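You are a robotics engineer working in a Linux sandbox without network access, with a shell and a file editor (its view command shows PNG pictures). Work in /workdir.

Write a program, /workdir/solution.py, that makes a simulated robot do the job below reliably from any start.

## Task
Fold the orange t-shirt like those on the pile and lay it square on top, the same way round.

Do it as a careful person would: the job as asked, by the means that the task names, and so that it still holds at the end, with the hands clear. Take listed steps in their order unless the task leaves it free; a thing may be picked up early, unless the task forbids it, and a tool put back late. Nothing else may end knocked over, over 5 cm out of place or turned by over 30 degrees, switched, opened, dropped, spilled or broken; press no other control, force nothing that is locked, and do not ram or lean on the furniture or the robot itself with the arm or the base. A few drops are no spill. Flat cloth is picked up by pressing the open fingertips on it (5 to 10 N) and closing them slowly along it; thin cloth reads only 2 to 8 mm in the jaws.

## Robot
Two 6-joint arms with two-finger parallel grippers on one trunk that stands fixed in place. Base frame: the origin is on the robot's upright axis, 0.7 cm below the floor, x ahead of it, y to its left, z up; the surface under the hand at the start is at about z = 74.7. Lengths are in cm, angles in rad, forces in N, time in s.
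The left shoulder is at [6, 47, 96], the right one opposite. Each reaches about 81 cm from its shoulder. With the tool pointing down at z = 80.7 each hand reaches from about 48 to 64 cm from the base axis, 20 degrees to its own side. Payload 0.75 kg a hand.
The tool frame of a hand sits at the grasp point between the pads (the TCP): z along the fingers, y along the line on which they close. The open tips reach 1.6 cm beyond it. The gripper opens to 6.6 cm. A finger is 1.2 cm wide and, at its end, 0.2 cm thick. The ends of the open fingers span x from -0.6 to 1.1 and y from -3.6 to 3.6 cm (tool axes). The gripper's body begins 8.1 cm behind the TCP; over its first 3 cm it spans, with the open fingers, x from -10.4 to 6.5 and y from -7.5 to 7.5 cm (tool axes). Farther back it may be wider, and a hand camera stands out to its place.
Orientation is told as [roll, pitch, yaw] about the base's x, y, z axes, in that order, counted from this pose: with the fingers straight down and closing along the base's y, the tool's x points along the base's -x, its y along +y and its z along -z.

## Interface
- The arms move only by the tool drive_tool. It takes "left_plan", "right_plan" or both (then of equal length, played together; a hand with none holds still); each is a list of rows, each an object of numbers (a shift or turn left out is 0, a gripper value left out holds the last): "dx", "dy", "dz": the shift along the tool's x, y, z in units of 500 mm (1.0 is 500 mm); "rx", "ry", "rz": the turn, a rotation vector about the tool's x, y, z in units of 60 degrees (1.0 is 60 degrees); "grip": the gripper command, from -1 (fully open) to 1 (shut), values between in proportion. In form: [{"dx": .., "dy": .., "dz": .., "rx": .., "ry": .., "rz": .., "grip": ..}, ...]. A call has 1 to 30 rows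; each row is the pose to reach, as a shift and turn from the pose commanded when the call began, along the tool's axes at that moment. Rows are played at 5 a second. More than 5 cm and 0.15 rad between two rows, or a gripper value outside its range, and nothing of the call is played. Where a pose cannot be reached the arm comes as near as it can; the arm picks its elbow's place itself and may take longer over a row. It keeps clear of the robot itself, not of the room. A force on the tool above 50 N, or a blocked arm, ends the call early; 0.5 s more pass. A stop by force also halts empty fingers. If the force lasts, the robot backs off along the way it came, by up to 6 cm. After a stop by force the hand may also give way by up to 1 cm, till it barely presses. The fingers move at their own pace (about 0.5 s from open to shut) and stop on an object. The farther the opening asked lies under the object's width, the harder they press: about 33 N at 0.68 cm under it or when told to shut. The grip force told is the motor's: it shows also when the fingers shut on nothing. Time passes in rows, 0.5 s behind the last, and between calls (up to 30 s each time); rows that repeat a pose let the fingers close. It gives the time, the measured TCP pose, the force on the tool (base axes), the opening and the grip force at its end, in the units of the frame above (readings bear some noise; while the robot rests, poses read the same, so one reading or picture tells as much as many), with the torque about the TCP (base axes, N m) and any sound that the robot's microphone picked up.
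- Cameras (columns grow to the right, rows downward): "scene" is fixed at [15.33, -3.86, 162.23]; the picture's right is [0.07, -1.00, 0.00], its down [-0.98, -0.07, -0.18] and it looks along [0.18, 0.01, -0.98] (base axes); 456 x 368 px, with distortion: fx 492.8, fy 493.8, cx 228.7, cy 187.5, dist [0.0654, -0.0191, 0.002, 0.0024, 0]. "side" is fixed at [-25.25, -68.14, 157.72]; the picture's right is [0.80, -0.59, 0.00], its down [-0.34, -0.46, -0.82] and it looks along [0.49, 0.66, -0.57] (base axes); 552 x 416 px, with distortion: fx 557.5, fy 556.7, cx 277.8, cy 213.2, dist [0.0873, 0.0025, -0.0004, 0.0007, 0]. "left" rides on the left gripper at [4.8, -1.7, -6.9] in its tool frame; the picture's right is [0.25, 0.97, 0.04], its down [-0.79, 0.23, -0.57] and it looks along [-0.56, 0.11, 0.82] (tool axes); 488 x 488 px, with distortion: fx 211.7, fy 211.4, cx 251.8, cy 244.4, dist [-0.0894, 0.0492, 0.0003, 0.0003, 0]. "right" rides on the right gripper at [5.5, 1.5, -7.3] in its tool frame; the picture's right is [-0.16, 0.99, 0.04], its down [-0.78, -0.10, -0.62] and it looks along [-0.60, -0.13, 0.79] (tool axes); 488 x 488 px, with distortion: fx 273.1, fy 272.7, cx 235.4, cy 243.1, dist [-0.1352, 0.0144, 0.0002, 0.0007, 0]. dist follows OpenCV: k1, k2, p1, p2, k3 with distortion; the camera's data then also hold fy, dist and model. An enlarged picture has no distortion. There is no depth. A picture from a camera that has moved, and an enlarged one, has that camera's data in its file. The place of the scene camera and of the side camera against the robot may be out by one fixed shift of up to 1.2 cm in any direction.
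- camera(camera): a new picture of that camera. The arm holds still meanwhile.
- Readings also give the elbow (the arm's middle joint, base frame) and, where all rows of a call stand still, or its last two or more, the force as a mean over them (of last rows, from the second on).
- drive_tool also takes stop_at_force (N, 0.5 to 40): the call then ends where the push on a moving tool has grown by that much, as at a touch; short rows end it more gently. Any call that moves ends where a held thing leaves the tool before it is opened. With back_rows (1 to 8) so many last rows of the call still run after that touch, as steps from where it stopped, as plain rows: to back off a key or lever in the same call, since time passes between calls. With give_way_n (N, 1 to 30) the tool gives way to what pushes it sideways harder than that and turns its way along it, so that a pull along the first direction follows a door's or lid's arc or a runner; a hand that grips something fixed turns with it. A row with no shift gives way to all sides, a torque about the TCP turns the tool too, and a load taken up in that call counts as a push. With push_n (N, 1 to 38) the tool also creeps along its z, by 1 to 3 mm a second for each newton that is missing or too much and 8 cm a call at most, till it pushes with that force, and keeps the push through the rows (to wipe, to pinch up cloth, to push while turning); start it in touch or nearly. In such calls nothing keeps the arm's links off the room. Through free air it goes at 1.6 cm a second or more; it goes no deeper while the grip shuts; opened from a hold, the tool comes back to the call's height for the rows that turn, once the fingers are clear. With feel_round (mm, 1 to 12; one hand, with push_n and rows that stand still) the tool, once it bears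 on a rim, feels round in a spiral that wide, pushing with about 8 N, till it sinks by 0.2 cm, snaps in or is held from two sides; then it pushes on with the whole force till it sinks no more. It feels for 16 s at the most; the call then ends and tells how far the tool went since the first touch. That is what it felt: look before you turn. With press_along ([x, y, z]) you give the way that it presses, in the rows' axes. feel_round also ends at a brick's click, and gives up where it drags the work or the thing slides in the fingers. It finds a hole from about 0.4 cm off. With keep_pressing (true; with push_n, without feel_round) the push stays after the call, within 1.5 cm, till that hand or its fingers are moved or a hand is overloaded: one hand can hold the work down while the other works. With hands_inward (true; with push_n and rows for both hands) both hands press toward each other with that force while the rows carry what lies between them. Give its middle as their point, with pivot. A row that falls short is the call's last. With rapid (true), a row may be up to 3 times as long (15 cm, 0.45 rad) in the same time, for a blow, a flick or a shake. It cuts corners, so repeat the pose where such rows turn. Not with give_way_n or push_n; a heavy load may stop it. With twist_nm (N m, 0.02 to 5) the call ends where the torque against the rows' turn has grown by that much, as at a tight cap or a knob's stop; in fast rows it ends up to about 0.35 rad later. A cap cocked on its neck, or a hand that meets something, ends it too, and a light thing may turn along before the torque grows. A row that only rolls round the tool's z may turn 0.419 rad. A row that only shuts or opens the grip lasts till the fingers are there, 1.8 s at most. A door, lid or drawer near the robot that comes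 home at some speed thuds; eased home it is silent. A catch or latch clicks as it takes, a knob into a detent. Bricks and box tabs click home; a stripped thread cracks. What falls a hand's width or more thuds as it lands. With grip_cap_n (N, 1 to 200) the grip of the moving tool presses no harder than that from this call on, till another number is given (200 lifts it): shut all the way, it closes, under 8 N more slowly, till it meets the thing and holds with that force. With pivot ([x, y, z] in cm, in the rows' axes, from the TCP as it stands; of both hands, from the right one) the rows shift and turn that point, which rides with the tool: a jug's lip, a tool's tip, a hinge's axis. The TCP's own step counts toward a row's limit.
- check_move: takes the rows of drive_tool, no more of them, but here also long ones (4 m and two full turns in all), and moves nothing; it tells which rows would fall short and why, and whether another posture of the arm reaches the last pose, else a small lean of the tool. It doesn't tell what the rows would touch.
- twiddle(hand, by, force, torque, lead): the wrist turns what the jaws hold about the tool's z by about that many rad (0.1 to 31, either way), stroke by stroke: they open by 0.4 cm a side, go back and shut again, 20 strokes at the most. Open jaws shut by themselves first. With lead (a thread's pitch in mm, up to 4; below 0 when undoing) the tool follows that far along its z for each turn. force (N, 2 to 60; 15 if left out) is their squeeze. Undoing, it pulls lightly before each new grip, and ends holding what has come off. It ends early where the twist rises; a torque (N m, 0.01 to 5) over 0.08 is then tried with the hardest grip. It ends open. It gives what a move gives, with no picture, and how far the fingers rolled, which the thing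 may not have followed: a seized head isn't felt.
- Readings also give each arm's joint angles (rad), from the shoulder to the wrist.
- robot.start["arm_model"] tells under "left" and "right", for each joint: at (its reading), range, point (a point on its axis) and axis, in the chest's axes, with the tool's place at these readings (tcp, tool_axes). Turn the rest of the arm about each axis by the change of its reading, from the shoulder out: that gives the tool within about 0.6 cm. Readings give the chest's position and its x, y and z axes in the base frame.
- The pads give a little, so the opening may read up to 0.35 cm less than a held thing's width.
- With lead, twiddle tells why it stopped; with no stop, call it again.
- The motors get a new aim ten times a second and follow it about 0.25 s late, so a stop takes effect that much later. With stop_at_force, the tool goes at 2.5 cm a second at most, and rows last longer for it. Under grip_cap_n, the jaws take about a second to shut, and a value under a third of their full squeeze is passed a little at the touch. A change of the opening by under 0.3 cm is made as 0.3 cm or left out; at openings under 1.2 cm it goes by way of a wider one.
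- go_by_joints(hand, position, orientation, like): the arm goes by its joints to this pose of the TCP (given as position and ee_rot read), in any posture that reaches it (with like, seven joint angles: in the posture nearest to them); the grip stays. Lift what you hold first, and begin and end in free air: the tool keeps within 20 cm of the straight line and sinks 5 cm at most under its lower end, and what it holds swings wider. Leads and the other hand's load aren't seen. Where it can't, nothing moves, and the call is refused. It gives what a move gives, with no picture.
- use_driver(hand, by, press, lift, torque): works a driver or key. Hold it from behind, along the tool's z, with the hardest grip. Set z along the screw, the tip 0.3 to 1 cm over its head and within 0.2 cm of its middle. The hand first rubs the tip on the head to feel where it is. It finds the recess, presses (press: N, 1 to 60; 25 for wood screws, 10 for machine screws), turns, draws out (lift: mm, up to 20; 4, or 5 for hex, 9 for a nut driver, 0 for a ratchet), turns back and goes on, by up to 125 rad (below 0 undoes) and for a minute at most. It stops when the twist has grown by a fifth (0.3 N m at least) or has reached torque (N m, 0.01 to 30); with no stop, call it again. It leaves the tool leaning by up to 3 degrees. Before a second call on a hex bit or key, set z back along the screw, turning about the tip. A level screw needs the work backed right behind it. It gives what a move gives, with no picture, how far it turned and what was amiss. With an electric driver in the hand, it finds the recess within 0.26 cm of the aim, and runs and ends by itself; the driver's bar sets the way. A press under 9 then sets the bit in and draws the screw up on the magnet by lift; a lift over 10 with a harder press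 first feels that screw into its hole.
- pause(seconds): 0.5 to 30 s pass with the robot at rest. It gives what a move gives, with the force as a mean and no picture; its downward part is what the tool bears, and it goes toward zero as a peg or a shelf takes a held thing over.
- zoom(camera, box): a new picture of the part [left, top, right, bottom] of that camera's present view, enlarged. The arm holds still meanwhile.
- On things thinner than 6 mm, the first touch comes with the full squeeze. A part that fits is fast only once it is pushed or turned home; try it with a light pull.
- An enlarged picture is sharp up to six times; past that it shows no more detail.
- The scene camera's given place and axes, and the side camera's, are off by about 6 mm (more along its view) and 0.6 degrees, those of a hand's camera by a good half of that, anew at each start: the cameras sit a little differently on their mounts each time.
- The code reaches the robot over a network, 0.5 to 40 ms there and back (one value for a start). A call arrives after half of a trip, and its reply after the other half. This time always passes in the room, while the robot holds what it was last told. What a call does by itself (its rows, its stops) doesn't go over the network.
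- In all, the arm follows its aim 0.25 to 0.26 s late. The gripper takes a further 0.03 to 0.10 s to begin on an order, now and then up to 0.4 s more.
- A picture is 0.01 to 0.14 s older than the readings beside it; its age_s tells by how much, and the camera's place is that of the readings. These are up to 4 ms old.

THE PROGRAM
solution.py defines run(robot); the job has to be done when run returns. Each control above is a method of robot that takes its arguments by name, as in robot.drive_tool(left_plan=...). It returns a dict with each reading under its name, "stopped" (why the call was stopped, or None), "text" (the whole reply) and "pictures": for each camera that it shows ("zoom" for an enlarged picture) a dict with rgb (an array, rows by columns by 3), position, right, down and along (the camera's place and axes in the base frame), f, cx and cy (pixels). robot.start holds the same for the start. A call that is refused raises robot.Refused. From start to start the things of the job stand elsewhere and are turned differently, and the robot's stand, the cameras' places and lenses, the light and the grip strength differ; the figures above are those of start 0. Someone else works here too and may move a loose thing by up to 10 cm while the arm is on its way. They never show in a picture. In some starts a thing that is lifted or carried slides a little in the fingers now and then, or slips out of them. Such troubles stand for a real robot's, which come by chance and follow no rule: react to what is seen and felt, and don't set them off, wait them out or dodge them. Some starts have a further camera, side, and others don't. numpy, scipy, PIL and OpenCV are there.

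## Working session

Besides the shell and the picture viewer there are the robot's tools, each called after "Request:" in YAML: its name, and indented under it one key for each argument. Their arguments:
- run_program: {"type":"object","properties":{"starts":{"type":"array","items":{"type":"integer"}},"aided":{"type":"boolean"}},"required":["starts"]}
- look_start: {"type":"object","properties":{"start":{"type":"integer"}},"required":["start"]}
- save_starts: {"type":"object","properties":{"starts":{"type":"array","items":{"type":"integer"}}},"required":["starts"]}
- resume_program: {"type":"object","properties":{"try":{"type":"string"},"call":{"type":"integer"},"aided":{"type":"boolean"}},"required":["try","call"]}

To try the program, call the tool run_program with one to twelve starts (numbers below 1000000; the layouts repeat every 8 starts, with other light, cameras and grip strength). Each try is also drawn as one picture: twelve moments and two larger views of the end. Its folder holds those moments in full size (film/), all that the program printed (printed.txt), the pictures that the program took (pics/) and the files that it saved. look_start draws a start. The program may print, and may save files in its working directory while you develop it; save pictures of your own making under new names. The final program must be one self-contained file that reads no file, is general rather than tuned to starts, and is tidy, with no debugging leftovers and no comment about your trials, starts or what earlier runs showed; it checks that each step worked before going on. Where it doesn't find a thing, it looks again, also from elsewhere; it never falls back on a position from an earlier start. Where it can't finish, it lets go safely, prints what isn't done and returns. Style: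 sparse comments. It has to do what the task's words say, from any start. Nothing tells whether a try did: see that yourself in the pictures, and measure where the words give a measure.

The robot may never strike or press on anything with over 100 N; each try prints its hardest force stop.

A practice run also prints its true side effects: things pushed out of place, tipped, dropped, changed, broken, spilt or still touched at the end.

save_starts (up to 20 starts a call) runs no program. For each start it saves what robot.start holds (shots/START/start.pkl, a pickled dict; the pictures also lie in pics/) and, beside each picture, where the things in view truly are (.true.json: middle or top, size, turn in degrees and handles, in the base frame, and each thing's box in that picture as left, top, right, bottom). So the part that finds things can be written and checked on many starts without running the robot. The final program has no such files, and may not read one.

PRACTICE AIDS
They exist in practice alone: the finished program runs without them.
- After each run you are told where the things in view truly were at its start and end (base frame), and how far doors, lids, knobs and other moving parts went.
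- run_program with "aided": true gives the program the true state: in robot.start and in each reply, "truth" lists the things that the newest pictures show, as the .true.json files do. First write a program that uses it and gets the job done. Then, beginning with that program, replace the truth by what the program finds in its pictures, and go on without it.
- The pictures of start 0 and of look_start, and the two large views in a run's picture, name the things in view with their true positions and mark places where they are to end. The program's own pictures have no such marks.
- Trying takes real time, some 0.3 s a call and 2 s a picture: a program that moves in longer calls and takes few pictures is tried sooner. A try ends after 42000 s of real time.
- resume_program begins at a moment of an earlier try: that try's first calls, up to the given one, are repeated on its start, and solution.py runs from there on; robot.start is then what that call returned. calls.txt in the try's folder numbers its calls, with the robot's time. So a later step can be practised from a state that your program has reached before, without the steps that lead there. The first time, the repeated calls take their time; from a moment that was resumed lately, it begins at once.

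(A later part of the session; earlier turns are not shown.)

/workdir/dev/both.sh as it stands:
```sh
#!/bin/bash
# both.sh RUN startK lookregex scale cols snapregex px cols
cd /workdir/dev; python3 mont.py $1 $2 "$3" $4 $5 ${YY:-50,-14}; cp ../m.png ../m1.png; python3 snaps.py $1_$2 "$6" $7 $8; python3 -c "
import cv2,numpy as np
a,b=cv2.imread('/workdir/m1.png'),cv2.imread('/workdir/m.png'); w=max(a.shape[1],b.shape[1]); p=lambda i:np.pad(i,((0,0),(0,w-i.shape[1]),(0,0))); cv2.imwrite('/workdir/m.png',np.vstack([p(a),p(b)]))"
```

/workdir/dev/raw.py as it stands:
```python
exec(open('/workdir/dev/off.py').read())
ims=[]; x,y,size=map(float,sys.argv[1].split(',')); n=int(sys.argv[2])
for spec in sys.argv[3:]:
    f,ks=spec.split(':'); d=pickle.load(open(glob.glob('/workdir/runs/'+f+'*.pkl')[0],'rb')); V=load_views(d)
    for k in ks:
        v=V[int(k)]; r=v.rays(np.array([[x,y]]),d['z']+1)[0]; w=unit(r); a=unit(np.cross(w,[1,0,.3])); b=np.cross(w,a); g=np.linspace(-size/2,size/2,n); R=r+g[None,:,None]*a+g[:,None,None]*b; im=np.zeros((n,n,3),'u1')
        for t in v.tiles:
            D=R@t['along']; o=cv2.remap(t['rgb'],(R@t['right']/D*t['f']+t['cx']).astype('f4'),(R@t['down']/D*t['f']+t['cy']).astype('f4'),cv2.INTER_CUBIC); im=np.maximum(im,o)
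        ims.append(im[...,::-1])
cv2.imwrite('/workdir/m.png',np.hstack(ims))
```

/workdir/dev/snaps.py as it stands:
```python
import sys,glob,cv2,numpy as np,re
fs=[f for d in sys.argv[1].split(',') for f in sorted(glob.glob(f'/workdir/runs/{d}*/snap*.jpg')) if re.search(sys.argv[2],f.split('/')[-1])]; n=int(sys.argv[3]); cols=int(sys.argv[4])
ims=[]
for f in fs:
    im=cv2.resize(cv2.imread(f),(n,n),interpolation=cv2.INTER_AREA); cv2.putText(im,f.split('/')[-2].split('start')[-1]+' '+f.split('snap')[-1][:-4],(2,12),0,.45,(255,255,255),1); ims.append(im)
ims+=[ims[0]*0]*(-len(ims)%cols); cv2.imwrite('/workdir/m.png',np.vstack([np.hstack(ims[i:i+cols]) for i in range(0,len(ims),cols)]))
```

Request:
resume_program:
  try: "007_start21"
  call: 188
  aided: true

```text
start 21: the program ran to its end; ended at 470 s after 293 calls; force stops 0; side effects: none; picture: runs/014_start21/film.png
truly, at the start (base frame, cm): orange t-shirt middle [46.9, 9.9, 76.9], its own corners (two of the hem, then the upper outer ends) [[41.6, 13.6, 74.0], [47.7, 13.1, 75.9], [52.3, 3.9, 73.9], [41.3, 17.0, 73.9]], the middle of its top edge [58.8, 10.7, 74.0], 20% lying open; folded orange t-shirt middle [53.8, -19.8, 78.7]; folded orange t-shirt middle [53.7, -20.4, 76.7]; folded orange t-shirt middle [54.3, -19.7, 74.8]
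truly, at the end (base frame, cm): orange t-shirt middle [52.1, -17.6, 81.9], its own corners (two of the hem, then the upper outer ends) [[55.4, -9.0, 79.1], [59.5, -21.9, 79.9], [59.0, -13.1, 79.5], [51.0, -20.8, 82.1]], the middle of its top edge [64.5, -20.2, 84.2], 23% lying open; folded orange t-shirt middle [54.0, -19.7, 78.5]; folded orange t-shirt middle [53.7, -20.3, 76.6]; folded orange t-shirt middle [54.2, -19.7, 74.7]
```

```bash
cd /workdir/dev && grep -v "^  [lr] " ../runs/014_start21/log.txt | cut -c1-330 | tail -n +5; ./both.sh 014 start21 "near|far|hem|shoved" 1.05 4 "slid|shut|above|lain|out|end|shoved" 330 5
```

```text
LOOK 1 survey area 1629 [[62.2, -6.3, 75.3], [32.6, -2.6, 74.0], [24.7, 31.6, 75.8], [71.0, 24.5, 74.6]] [48.7, 38.8, 74.2] 0.89 real 18
pinch left [28.1  30.91] 1 [  0.   0. -89.]
pinch right [35.85 -3.11] 1 [ 0.  0. 91.]
LOOK 2 laid area 1338 [[55.2, -7.9, 75.1], [27.4, -2.6, 77.6], [22.0, 28.4, 80.4], [64.3, 26.2, 74.8]] [39.9, 37.6, 74.4] 0.85 real 138
laid [39.93 38.9 ] 89.1845421540923 wanted [39.  40.5] [1.3 0.6 0.3 0.3 0.1 0.1 0.3 0.2 0.2 0.2 0.3 0.4 0.5 0.4 0.4 0.3 0.1 0.2 0.2 0.2 0.3 0.3 0.3 0.3 0.3 0.1 0.2 0.6 0.3 0.1 0.2 0.1 0.3 0.2 0.4]
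fold side 1 [[-13.0, 22.054293699582324], [-44.6, 12.6]] (10.2, 9.1) [[40.799967019562665, 25.88363231943174], [33.096678604125046, -5.609924556037001]]
LOOK 4 near area 1288 [[56.2, -7.9, 74.8], [33.5, -5.1, 76.8], [43.3, 25.3, 76.8], [64.2, 26.2, 74.8]] [40.0, 37.7, 74.3] 0.71 real 216
half [39.87 38.92] 89.64419836545143 near [10.7 10.8 10.7 10.6 10.6 10.5 10.1  9.9  9.7  9.2  8.9  8.4  8.1] fit 1.0 False
pinch left [61.48 24.78] 180 [ -0. -17. -76.]
pinch right [52.69 -5.96] 180 [  0. -19.  80.]
fold side -1 [[-13.999999999999995, -21.699999999999992], [-44.8, -13.099999999999987]] (np.float64(9.883333333333333), np.float64(9.383333333333333)) [[38.44956490090678, 24.92662335093338], [45.85815436312456, -5.919977793768382]]
LOOK 6 far area 904 [[42.9, -6.6, 77.0], [33.7, -5.1, 76.7], [42.2, 24.9, 76.6], [36.7, 25.7, 76.5]] [40.7, 37.6, 74.1] 0.5 real 360
strip [41.3 38.9] 88.18950650530155 widths [19.  20.1 21.  21.1 21.3 21.3 20.8 20.4 20.  19.8 19.4 18.8 17.9] middles [ 1.    0.75  0.3   0.25  0.25  0.15  0.1   0.    0.1  -0.1  -0.2  -0.3  -0.15] hems [-46.1 -47.7] chest 9.033333333333331
pinch left [46.18 -3.87] 71 [  0. -23. -40.]
pinch right [31.84 -5.02] 71 [  0.   0. 166.]
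LOOK 7 drawn area 308 [[46.3, -13.8, 92.0], [35.2, -14.6, 91.2], [41.4, 7.9, 76.6], [35.9, 9.0, 76.4]] [40.3, 20.8, 74.1] 0.42 real 447
drawn 16.724593500006037 pull 10.0 true 16.804761230080004 [np.float64(18.764861876044506), np.float64(18.060698321201727)]
LOOK 9 hem area 461 [[47.2, 19.5, 78.4], [38.5, 18.7, 75.0], [41.9, 10.3, 76.2], [36.0, 12.0, 75.2]] [40.4, 22.8, 74.1] 0.27 real 629
packet [40.65 10.84] 86.90035146625719 size 24.3 20.0 fill 0.95 [[ 11.4  12.7  12.1  12.   11.9  12.1  12.8  12. ]
 [-10.6 -11.  -11.4 -11.7 -12.3 -12.4 -12.3 -12.1]] [[ 10.7  10.6  10.3  10.2   9.9   9.7   9.4   9.1]
 [ -9.7  -9.6  -9.5  -9.4  -9.4 -10.  -11.3 -11.3]] [[28.4, 0.6, 75.4], [49.0, 0.2, 74.2], [49.7, 20.2, 75.3], [35.1, 24.3, 75.8]] 5.450000000000003
shove [39.85 -3.87] [40.23  3.12] True
LOOK 11 shoved area 448 [[47.4, 22.0, 78.4], [38.3, 22.0, 75.0], [41.1, 13.4, 76.2], [35.3, 15.5, 75.2]] [40.6, 25.8, 74.1] 0.26 real 679
packet [39.87 14.37] 81.14007934735267 size 23.8 19.7 fill 0.96 [[ 11.1  12.6  11.8  11.5  11.6  11.7  12.3  11.6]
 [-10.6 -10.7 -11.3 -11.5 -11.5 -11.7 -12.3 -12.2]] [[ 10.4  10.2  10.1  10.    9.8   9.6   9.4   9.2]
 [ -9.7  -9.3  -9.3  -9.2  -9.3  -9.8 -11.2 -11.4]] [[27.0, 4.7, 75.4], [47.0, 2.6, 74.3], [49.8, 22.5, 75.2], [32.6, 26.2, 74.7]] 5.3500000000000085
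offset -2.576040996243623
LOOK 20 top area 0 [[54.9, -9.2, 79.7], [59.4, -21.9, 80.0], [58.9, -13.2, 79.4], [50.3, -20.7, 82.1]] [63.7, -19.7, 85.0] 0.23 real 1129
overhang [[-0.7843617227730526, -1.584361722773055], [-0.5843617227730551, -0.48436172277305545], [2.1487749756681236, -0.651225024331886], [4.148774975668113, 0.9487749756681243]] lime []
true [[-15.3, 3.7], [0.1, -12.0], [13.0, 4.2], [-1.1, 10.9]] pile [[-10.1, 9.0], [-8.9, -10.4], [10.6, -9.5], [11.6, 9.2]] neck [10.01  0.59] thick 6.799999999999997
shove [ 36.04 -17.99] [ 41.67 -18.46] True
LOOK 23 top area 0 [[55.4, -9.0, 79.1], [59.5, -21.9, 79.9], [59.0, -13.1, 79.5], [51.0, -20.8, 82.1]] [64.5, -20.2, 84.2] 0.23 real 1255
overhang [[-0.7843617227730526, -1.4843617227730554], [-0.5843617227730551, -0.48436172277305545], [2.548774975668115, -0.651225024331886], [2.348774975668114, 0.7487749756681215]] lime []
true [[-13.9, -0.5], [0.2, -12.1], [13.9, 3.8], [-0.6, 11.0]] pile [[-9.7, 8.9], [-9.0, -10.3], [10.6, -9.5], [11.8, 9.3]] neck [10.85  0.15] thick 6.700000000000003
real 1260.576276063919
```

View /workdir/m.png

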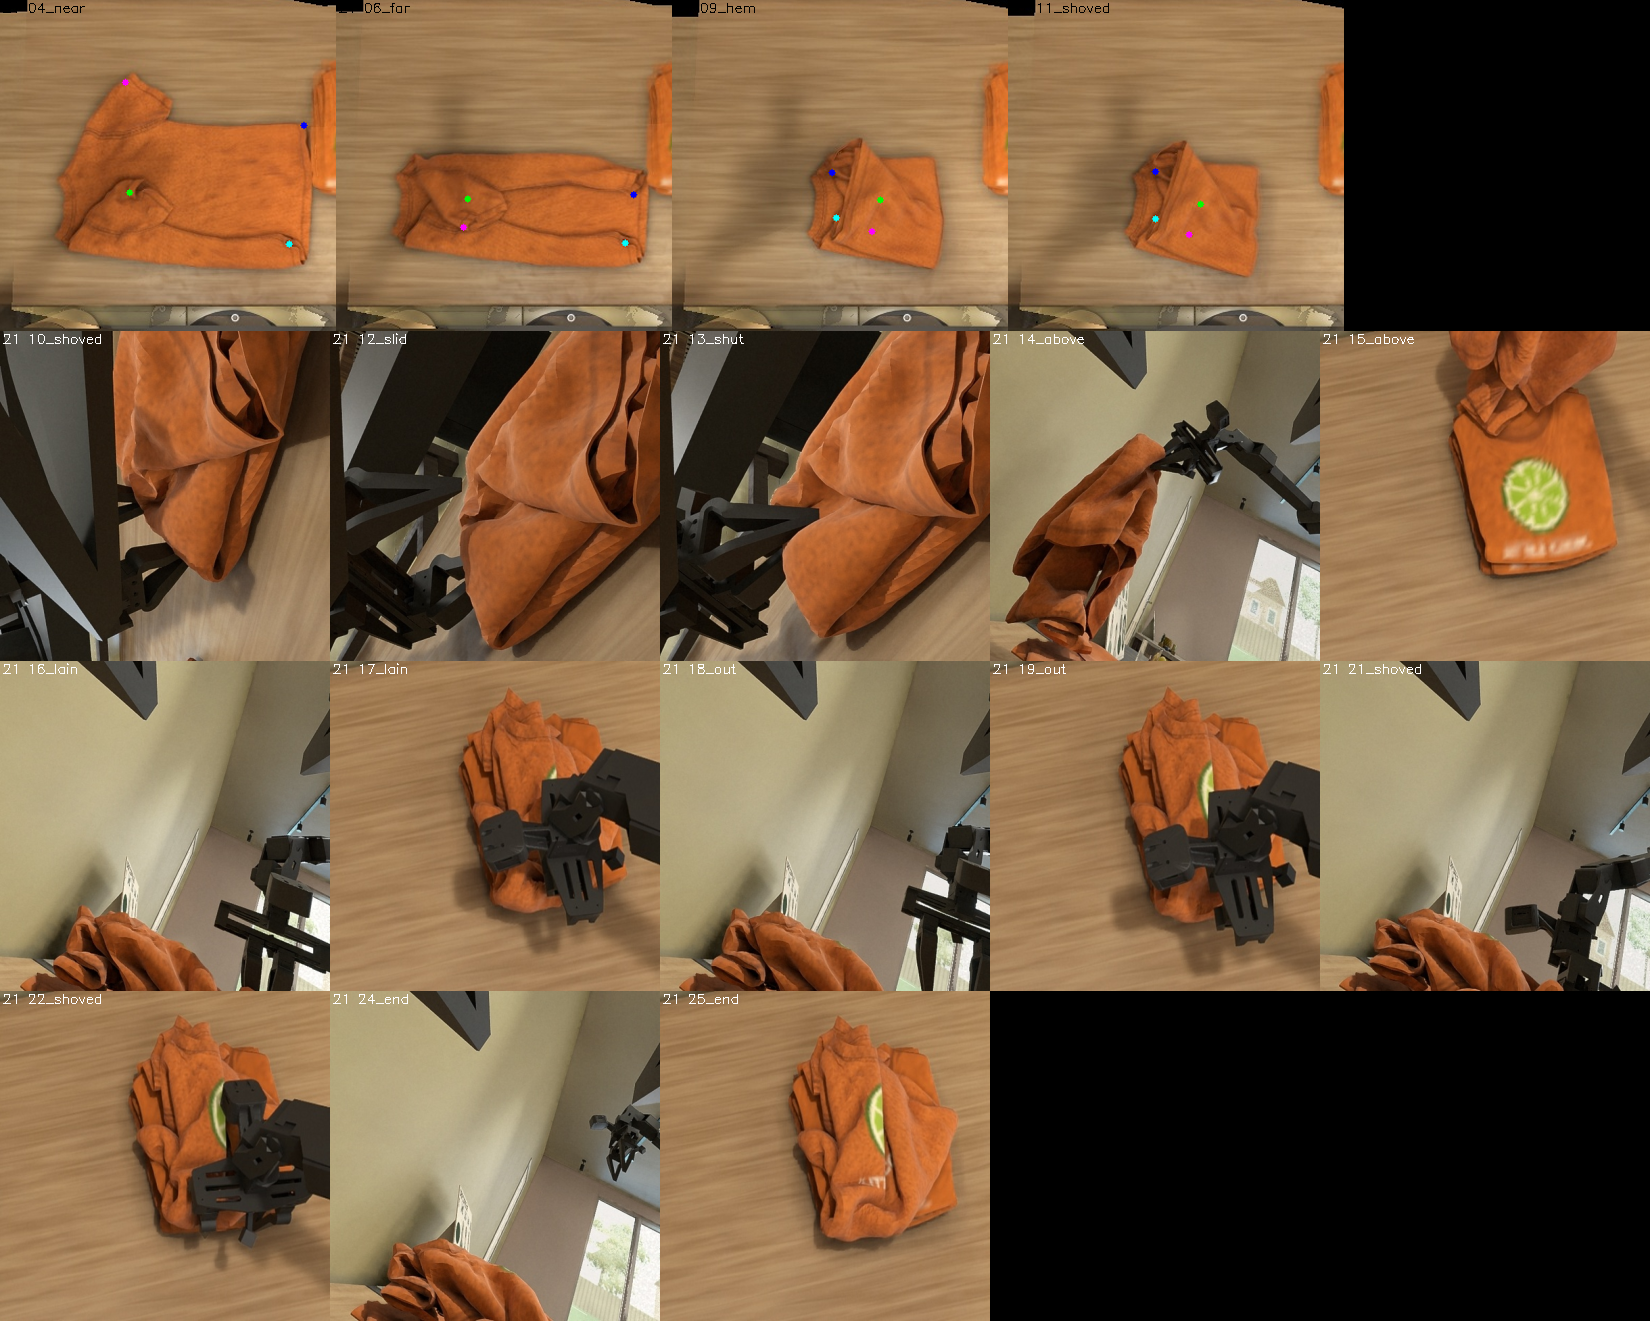

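```bash
cd /workdir/dev && ./both.sh 009 start21 "hem|drawn" 1.05 4 "slid|shut|over|half|laid|out|patted" 300 5; grep -n "def scoop" -A48 ../runs/009_start21/solution.py | cut -c1-170; grep "^  r" ../runs/014_start21/log.txt | grep -n "" | sed -n 66,90p | cut -c1-130
```

```text
66:  r t355.4 (1s) cmd [39.9 -3.7 76.2] err [ 0.  -0.6 -0.6] F [1.  0.5 1.9] gap 6.60 
67:  r t357.5 (10s) cmd [40.2  3.5 76.3] err [ 0.9 -1.8 -1. ] F [ -9.  -16.2   5.3] gap 6.58 
68:  r t358.4 (7s) cmd [39.4  4.7 76.8] err [-0.2 -0.8 -1.2] F [ -8.6 -12.8   1.5] gap 6.60 
69:  r t359.8 (7s) cmd [39.3  3.2 88.8] err [-0.5 -0.3 -2.9] F [-0.7 -1.4 -3.3] gap 6.60 
70:  r t366.3 (4s) cmd [ 34.6 -20.9 106. ] err [ 0.   0.3 -1.1] F [6.3 5.6 2.1] gap 6.60 
71:  r t368.4 (1s) cmd [ 30. -45. 112.] err [ 0.2  0.  -0.5] F [ 4.7 -0.1  3.4] gap 6.60 
72:  r t370.4 (1s) cmd [ 34. -21. 119.] err [ 0.2 -0.1 -0.5] F [-5.9 -6.6 -8. ] gap 6.60 
73:  r t371.6 (1s) cmd [ 37.5 -20.  120. ] err [ 0.2 -0.1 -0.7] F [-5.3 -5.4 -6.6] gap 6.60 
74:  r t372.9 (1s) cmd [ 41. -19. 120.] err [ 0.4  0.2 -0.8] F [4.5 5.  5.5] gap 6.60 
75:  r t374.9 (1s) cmd [ 44. -44. 120.] err [ 0.5  0.  -1.1] F [7.8 1.  6.2] gap 6.60 
76:  r t376.2 (1s) cmd [ 36. -46. 119.] err [ 0.5  0.1 -0.7] F [6.6 1.5 5.8] gap 6.60 
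77:  r t388.2 (3s) cmd [37.9  1.7 81.7] err [-0.3 -0.3 -0.7] F [0.1 1.3 2.2] gap 6.60 
78:  r t388.9 (0s) cmd [38.2  1.9 79.4] err [-0.7 -0.6 -1.1] F [-3.1 -4.8  3.8] gap 6.60 
79:  r t389.6 (0s) cmd [38.6  2.3 79.8] err [-0.7 -0.5 -1.1] F [-4.7 -4.6  3.3] gap 6.60 
80:  r t391.0 (1s) cmd [38.6  2.3 78.8] err [-0.6 -0.5 -1.1] F [-3.2 -4.4  4. ] gap 6.60 
81:  r t393.3 (15s) cmd [39.6  8.7 78.5] err [-0.1 -0.8 -1.2] F [-4.5 -8.9  4.6] gap 6.60 
82:  r t394.7 (17s) cmd [39.6  8.7 78.5] err [-0.1 -0.7 -1.2] F [-3.4 -6.3  4.9] gap 0.42 
83:  r t409.7 (89s) cmd [ 64.9 -18.4 107.4] err [ 0.2  0.2 -2.8] F [13.5  6.6  2.9] gap 0.37 
84:  r t410.6 (16s) cmd [ 64.9 -18.4 107.4] err [ 0.2  0.2 -2.8] F [13.7  7.1  3.1] gap 0.37 
85:  r t417.4 (42s) cmd [ 50.9 -16.6  95.9] err [ 0.2 -0.1 -0.6] F [2.4 0.2 1. ] gap 0.37 
86:  r t420.1 (43s) cmd [ 41.  -15.7  83.6] err [ 0.1 -0.6 -1.4] F [ 7.6  4.5 -2.2] gap 0.37 
87:  r t420.8 (12s) cmd [ 41.2 -15.2  84.5] err [-0.3 -1.  -1.9] F [ 0.1 -0.4 -3.8] gap 0.37 
88:  r t421.5 (10s) cmd [ 41.5 -14.8  84.9] err [-0.3 -0.9 -1.4] F [-1.6 -3.6 -1.6] gap 0.37 
89:  r t424.3 (19s) cmd [ 38.6 -14.6  87.9] err [-0.  -0.4 -1.5] F [ 6.1  7.  -2.3] gap 3.96 
90:  r t426.3 (1s) cmd [ 38.6 -14.6  99.9] err [-0.2 -0.4 -1.9] F [ 0.1 -1.5 -5.2] gap 3.96 
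```

View /workdir/m.png

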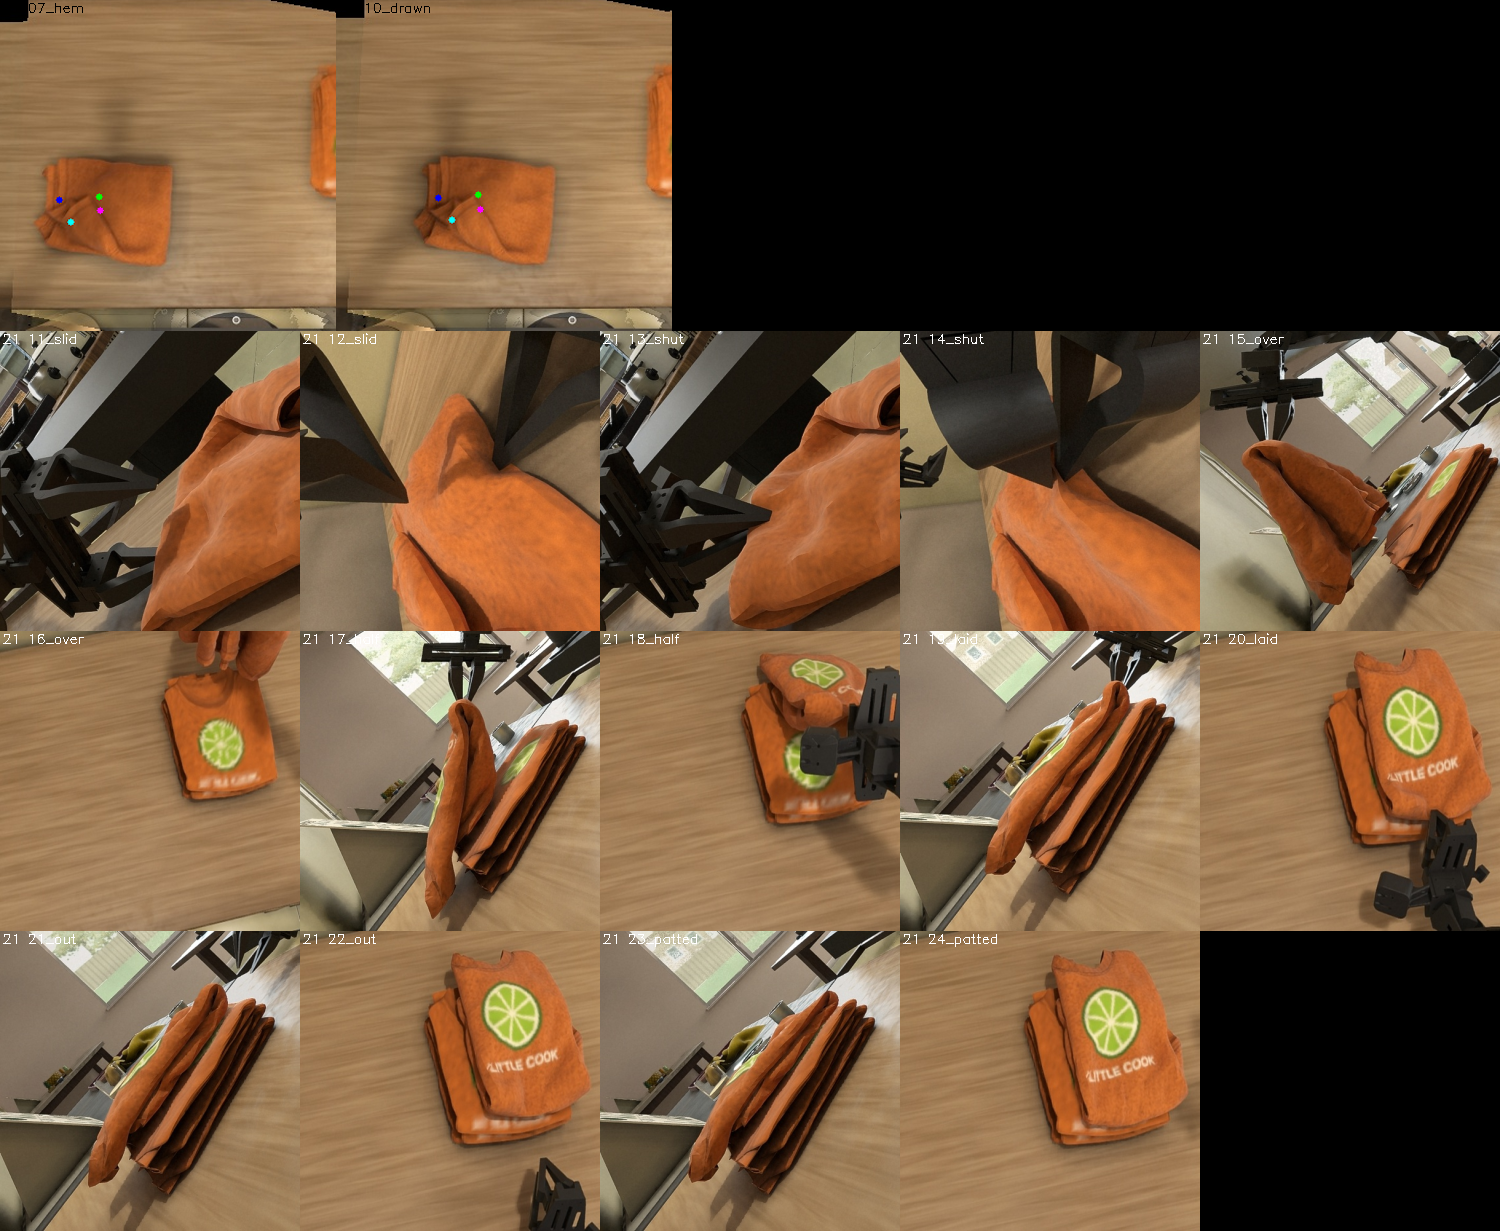

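```bash
cd /workdir/dev && python3 snaps.py 008_start21 "hang|over|half|laid|out" 300 5; cp ../m.png ../m1.png; python3 raw.py 40,11,34 375 014_start21/look09:0126; python3 -c "
import cv2,numpy as np
a,b=cv2.imread('/workdir/m1.png'),cv2.imread('/workdir/m.png'); cv2.imwrite('/workdir/m.png',np.vstack([a,b]))"; ls ../runs/014_start21/film; grep -n -i "scoop\|def lay\|def stack" ../runs/009_start21/solution.py; sed -n '/^def main/,$p' ../runs/009_start21/solution.py | cut -c1-220 | tail -42; grep "^  [lr]" ../runs/014_start21/log.txt | awk '{print}' | grep -n "t29[6-9]\|t30\|t31" | cut -c1-120
```

```text
00_209s.png
01_237s.png
02_252s.png
03_267s.png
04_298s.png
05_317s.png
06_354s.png
07_395s.png
08_422s.png
09_425s.png
10_451s.png
11_470s.png
    spot = pose.world([fold + 4, 0])
    job.slide(sight, {L: (spot, spot + [0, -9])})
    sight = job.look('drawn')
    edge = job.edge(sight, middle(sight.mask), -pose.axes[0])
    sides = [job.edge(sight, edge + 4 * pose.axes[0], s * pose.axes[1]) for s in (1, -1)]
    edge = job.edge(sight, np.mean(sides, 0), -pose.axes[0]); way = at(pose.axes[0], 0); log('edge', edge, sides, job.tee['corners'], job.tee['top_z'])
    job.watch(L, (64, edge[1] + 22, 88), at(edge, job.z))
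    def see(tag, size=26): job.snap(tag, 'left', job.fingertips(R) - (size - 26) / 2 * UP, size)
    rot = upright(pose.angle, np.radians(58)) @ turn(UP * np.pi / 2)
    low = TIP * rot[:, 2] - 3.6 * rot[:, 1] * np.sign(rot[2, 1])
    p = at(edge, job.z) - 2 * way - low
    rig.move({R: [(p + 22 * UP, rot, OPEN), (p + 4 * UP, rot)]})
    rig.steer({R: (p + UP, rot)})
    rig.move({R: [(R.pos - 1.0 * UP, None)]}, step=.3)
    rig.move({R: [(R.pos + 6.5 * way - .3 * UP, None)]}, step=.8)
    see('slid', 20); job.snap('slid', 'right', job.fingertips(R), 20)
    rig.move({R: [(None, None, SHUT)]}, rest=1)
    see('shut', 20); job.snap('shut', 'right', job.fingertips(R), 20)
    pile = job.pile; top = job.z + pile.height
    rig.move({L: [((62, 40, 95), None)]})
    rig.move({R: [(R.pos + 8 * way + 16 * UP, None), (R.pos + 4 * way + 30 * UP, upright(pose.angle, .5) @ turn(UP * np.pi / 2))]}, step=2.5)
    def over(a, h, tilt):
        rot = upright(pile.angle, np.radians(tilt)) @ turn(-UP * np.pi / 2)
        return at(pile.centre + a * pile.axes[0], top + h) - TIP * rot[:, 2], rot
    rig.move({R: [((50, -10, top + 29), upright(.8, .3)), over(12, 28, 35)]}, step=2.5, rest=2)
    job.watch(L, (54, 22, 92), at(pile.centre, top + 6))
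    def both(tag, size):
        job.snap(tag, 'left', at(pile.centre, top + 3 + (size - 34)), size); job.snap(tag, 'scene', at(pile.centre, top + 6), size + 4)
    both('over', 44)
    rig.move({R: [over(12, 21, 35), over(4, 20, 40), over(-3, 15, 50)]}, step=2)
    both('half', 38)
    rig.steer({R: over(-pile.length / 2 + .5, 2, 68)}, rounds=3, step=1.5)
    both('laid', 34)
    rig.move({R: [(None, None, opening(2.5)), (R.pos - at(7 * pile.axes[0], 0), None)]}, step=1.5)
    both('out', 34)
    rig.move({R: [(R.pos + 15 * UP, None)]})
    job.pat(R, [pile.centre + np.array(p) @ pile.axes for p in ((-8.5, 0), (-8.5, 4.2), (-8.5, -4.2), (0, 4.2), (0, -4.2))], pile.angle + np.pi / 2, pile.height - .5)
    rig.move({R: [(R.pos + [-15, -10, 15], None)]})
    both('patted', 34)
    job.look('end'); log(job.tee)


74:  l t298.4 (7s) cmd [43.7 -5.3 79. ] err [-0.2  0.2 -0.7] F [ 2.  -1.8  3.2] gap 5.37 
75:  r t298.4 (7s) cmd [31.2 -7.6 79.1] err [ 0.  -0.1 -0. ] F [0.5 0.6 2.2] gap 5.52 
76:  l t299.2 (7s) cmd [44.  -5.5 76.9] err [-0.5  0.4 -0.5] F [-6.2 10.7  8. ] gap 5.37 
77:  r t299.2 (7s) cmd [31.1 -7.6 76.4] err [ 0.1 -0.2  0. ] F [1.1 1.5 2. ] gap 5.50 
78:  l t301.7 (29s) cmd [45.7 -3.4 76.9] err [-1.  -1.2 -0.5] F [-2.9 -1.1  8.4] gap 0.57 {'push_n': 6}
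79:  r t301.7 (29s) cmd [31.8 -5.  76.4] err [ 0.3 -0.6 -0.9] F [-3.4 -9.2  7.9] gap 0.66 {'push_n': 6}
80:  l t303.8 (16s) cmd [46.3  0.7 93.4] err [-0.5  0.1 -3.1] F [-0.4  0.  -4.3] gap 0.46 
81:  r t303.8 (16s) cmd [32.  -0.4 93.4] err [-0.  -0.5 -1.7] F [-1.7 -4.8 -3.5] gap 0.31 
82:  l t305.9 (16s) cmd [ 45.7 -13.   96.1] err [ 0.1  0.6 -1.9] F [-8.1 12.9 -1.2] gap 0.35 
83:  r t305.9 (16s) cmd [ 31.6 -14.6  95.1] err [-0.1  0.1 -0.8] F [ 3.8  6.6 -0.4] gap 0.31 
84:  l t306.7 (7s) cmd [ 45.1 -13.5  94.8] err [ 0.2  0.4 -1.1] F [ 1.6 -0.5  2.8] gap 0.35 
85:  r t306.7 (7s) cmd [ 31.6 -15.1  94.2] err [-0.1  0.1 -0.7] F [ 4.5  6.7 -1. ] gap 0.31 
86:  l t309.0 (29s) cmd [46.5 -2.5 96.1] err [-0.4  0.1 -3.3] F [ 2.5 -5.  -2.3] gap 0.35 
87:  r t309.0 (29s) cmd [32.2 -2.7 96.8] err [ 0.1 -0.2 -0.6] F [3.1 5.6 0.8] gap 0.31 
88:  l t310.1 (11s) cmd [47.1 -2.3 98.3] err [-0.4  0.1 -3.4] F [-1.9  0.1 -4.2] gap 0.35 
89:  r t310.1 (11s) cmd [32.  -2.4 96.6] err [ 0.2 -0.2 -0.3] F [2.4 0.5 1.8] gap 0.31 
90:  l t313.7 (34s) cmd [48.2 16.2 82.3] err [-0.4 -0.  -0.6] F [ 1.1 -1.1  2.7] gap 0.35 
91:  r t313.7 (34s) cmd [33.  17.7 78.9] err [ 0.1 -0.8 -1.3] F [ -6.1 -13.9   1.5] gap 0.31 
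92:  l t314.8 (10s) cmd [48.3 16.3 79.5] err [-0.4  0.  -0.7] F [ 0.  -1.6  3.1] gap 0.35 
93:  r t314.8 (10s) cmd [33.1 18.2 79.8] err [ 0.3 -0.7 -1.3] F [ -3.8 -10.9   3. ] gap 0.31 
94:  l t316.6 (16s) cmd [48.4 20.8 80.5] err [-0.6  0.2 -1.8] F [ 8.2 -5.3 -4. ] gap 2.55 
95:  r t316.6 (16s) cmd [33.3 22.7 80.8] err [ 0.3 -0.6 -1.2] F [-0.2 -2.1  2.1] gap 2.51 
96:  l t317.8 (9s) cmd [48.4 20.8 90.5] err [-0.6  0.3 -2.2] F [-1.1 -0.4 -3.3] gap 2.55 
97:  r t317.8 (9s) cmd [33.3 22.7 90.8] err [ 0.1 -0.6 -3.7] F [ 0.4 -1.  -3.8] gap 2.51 
```

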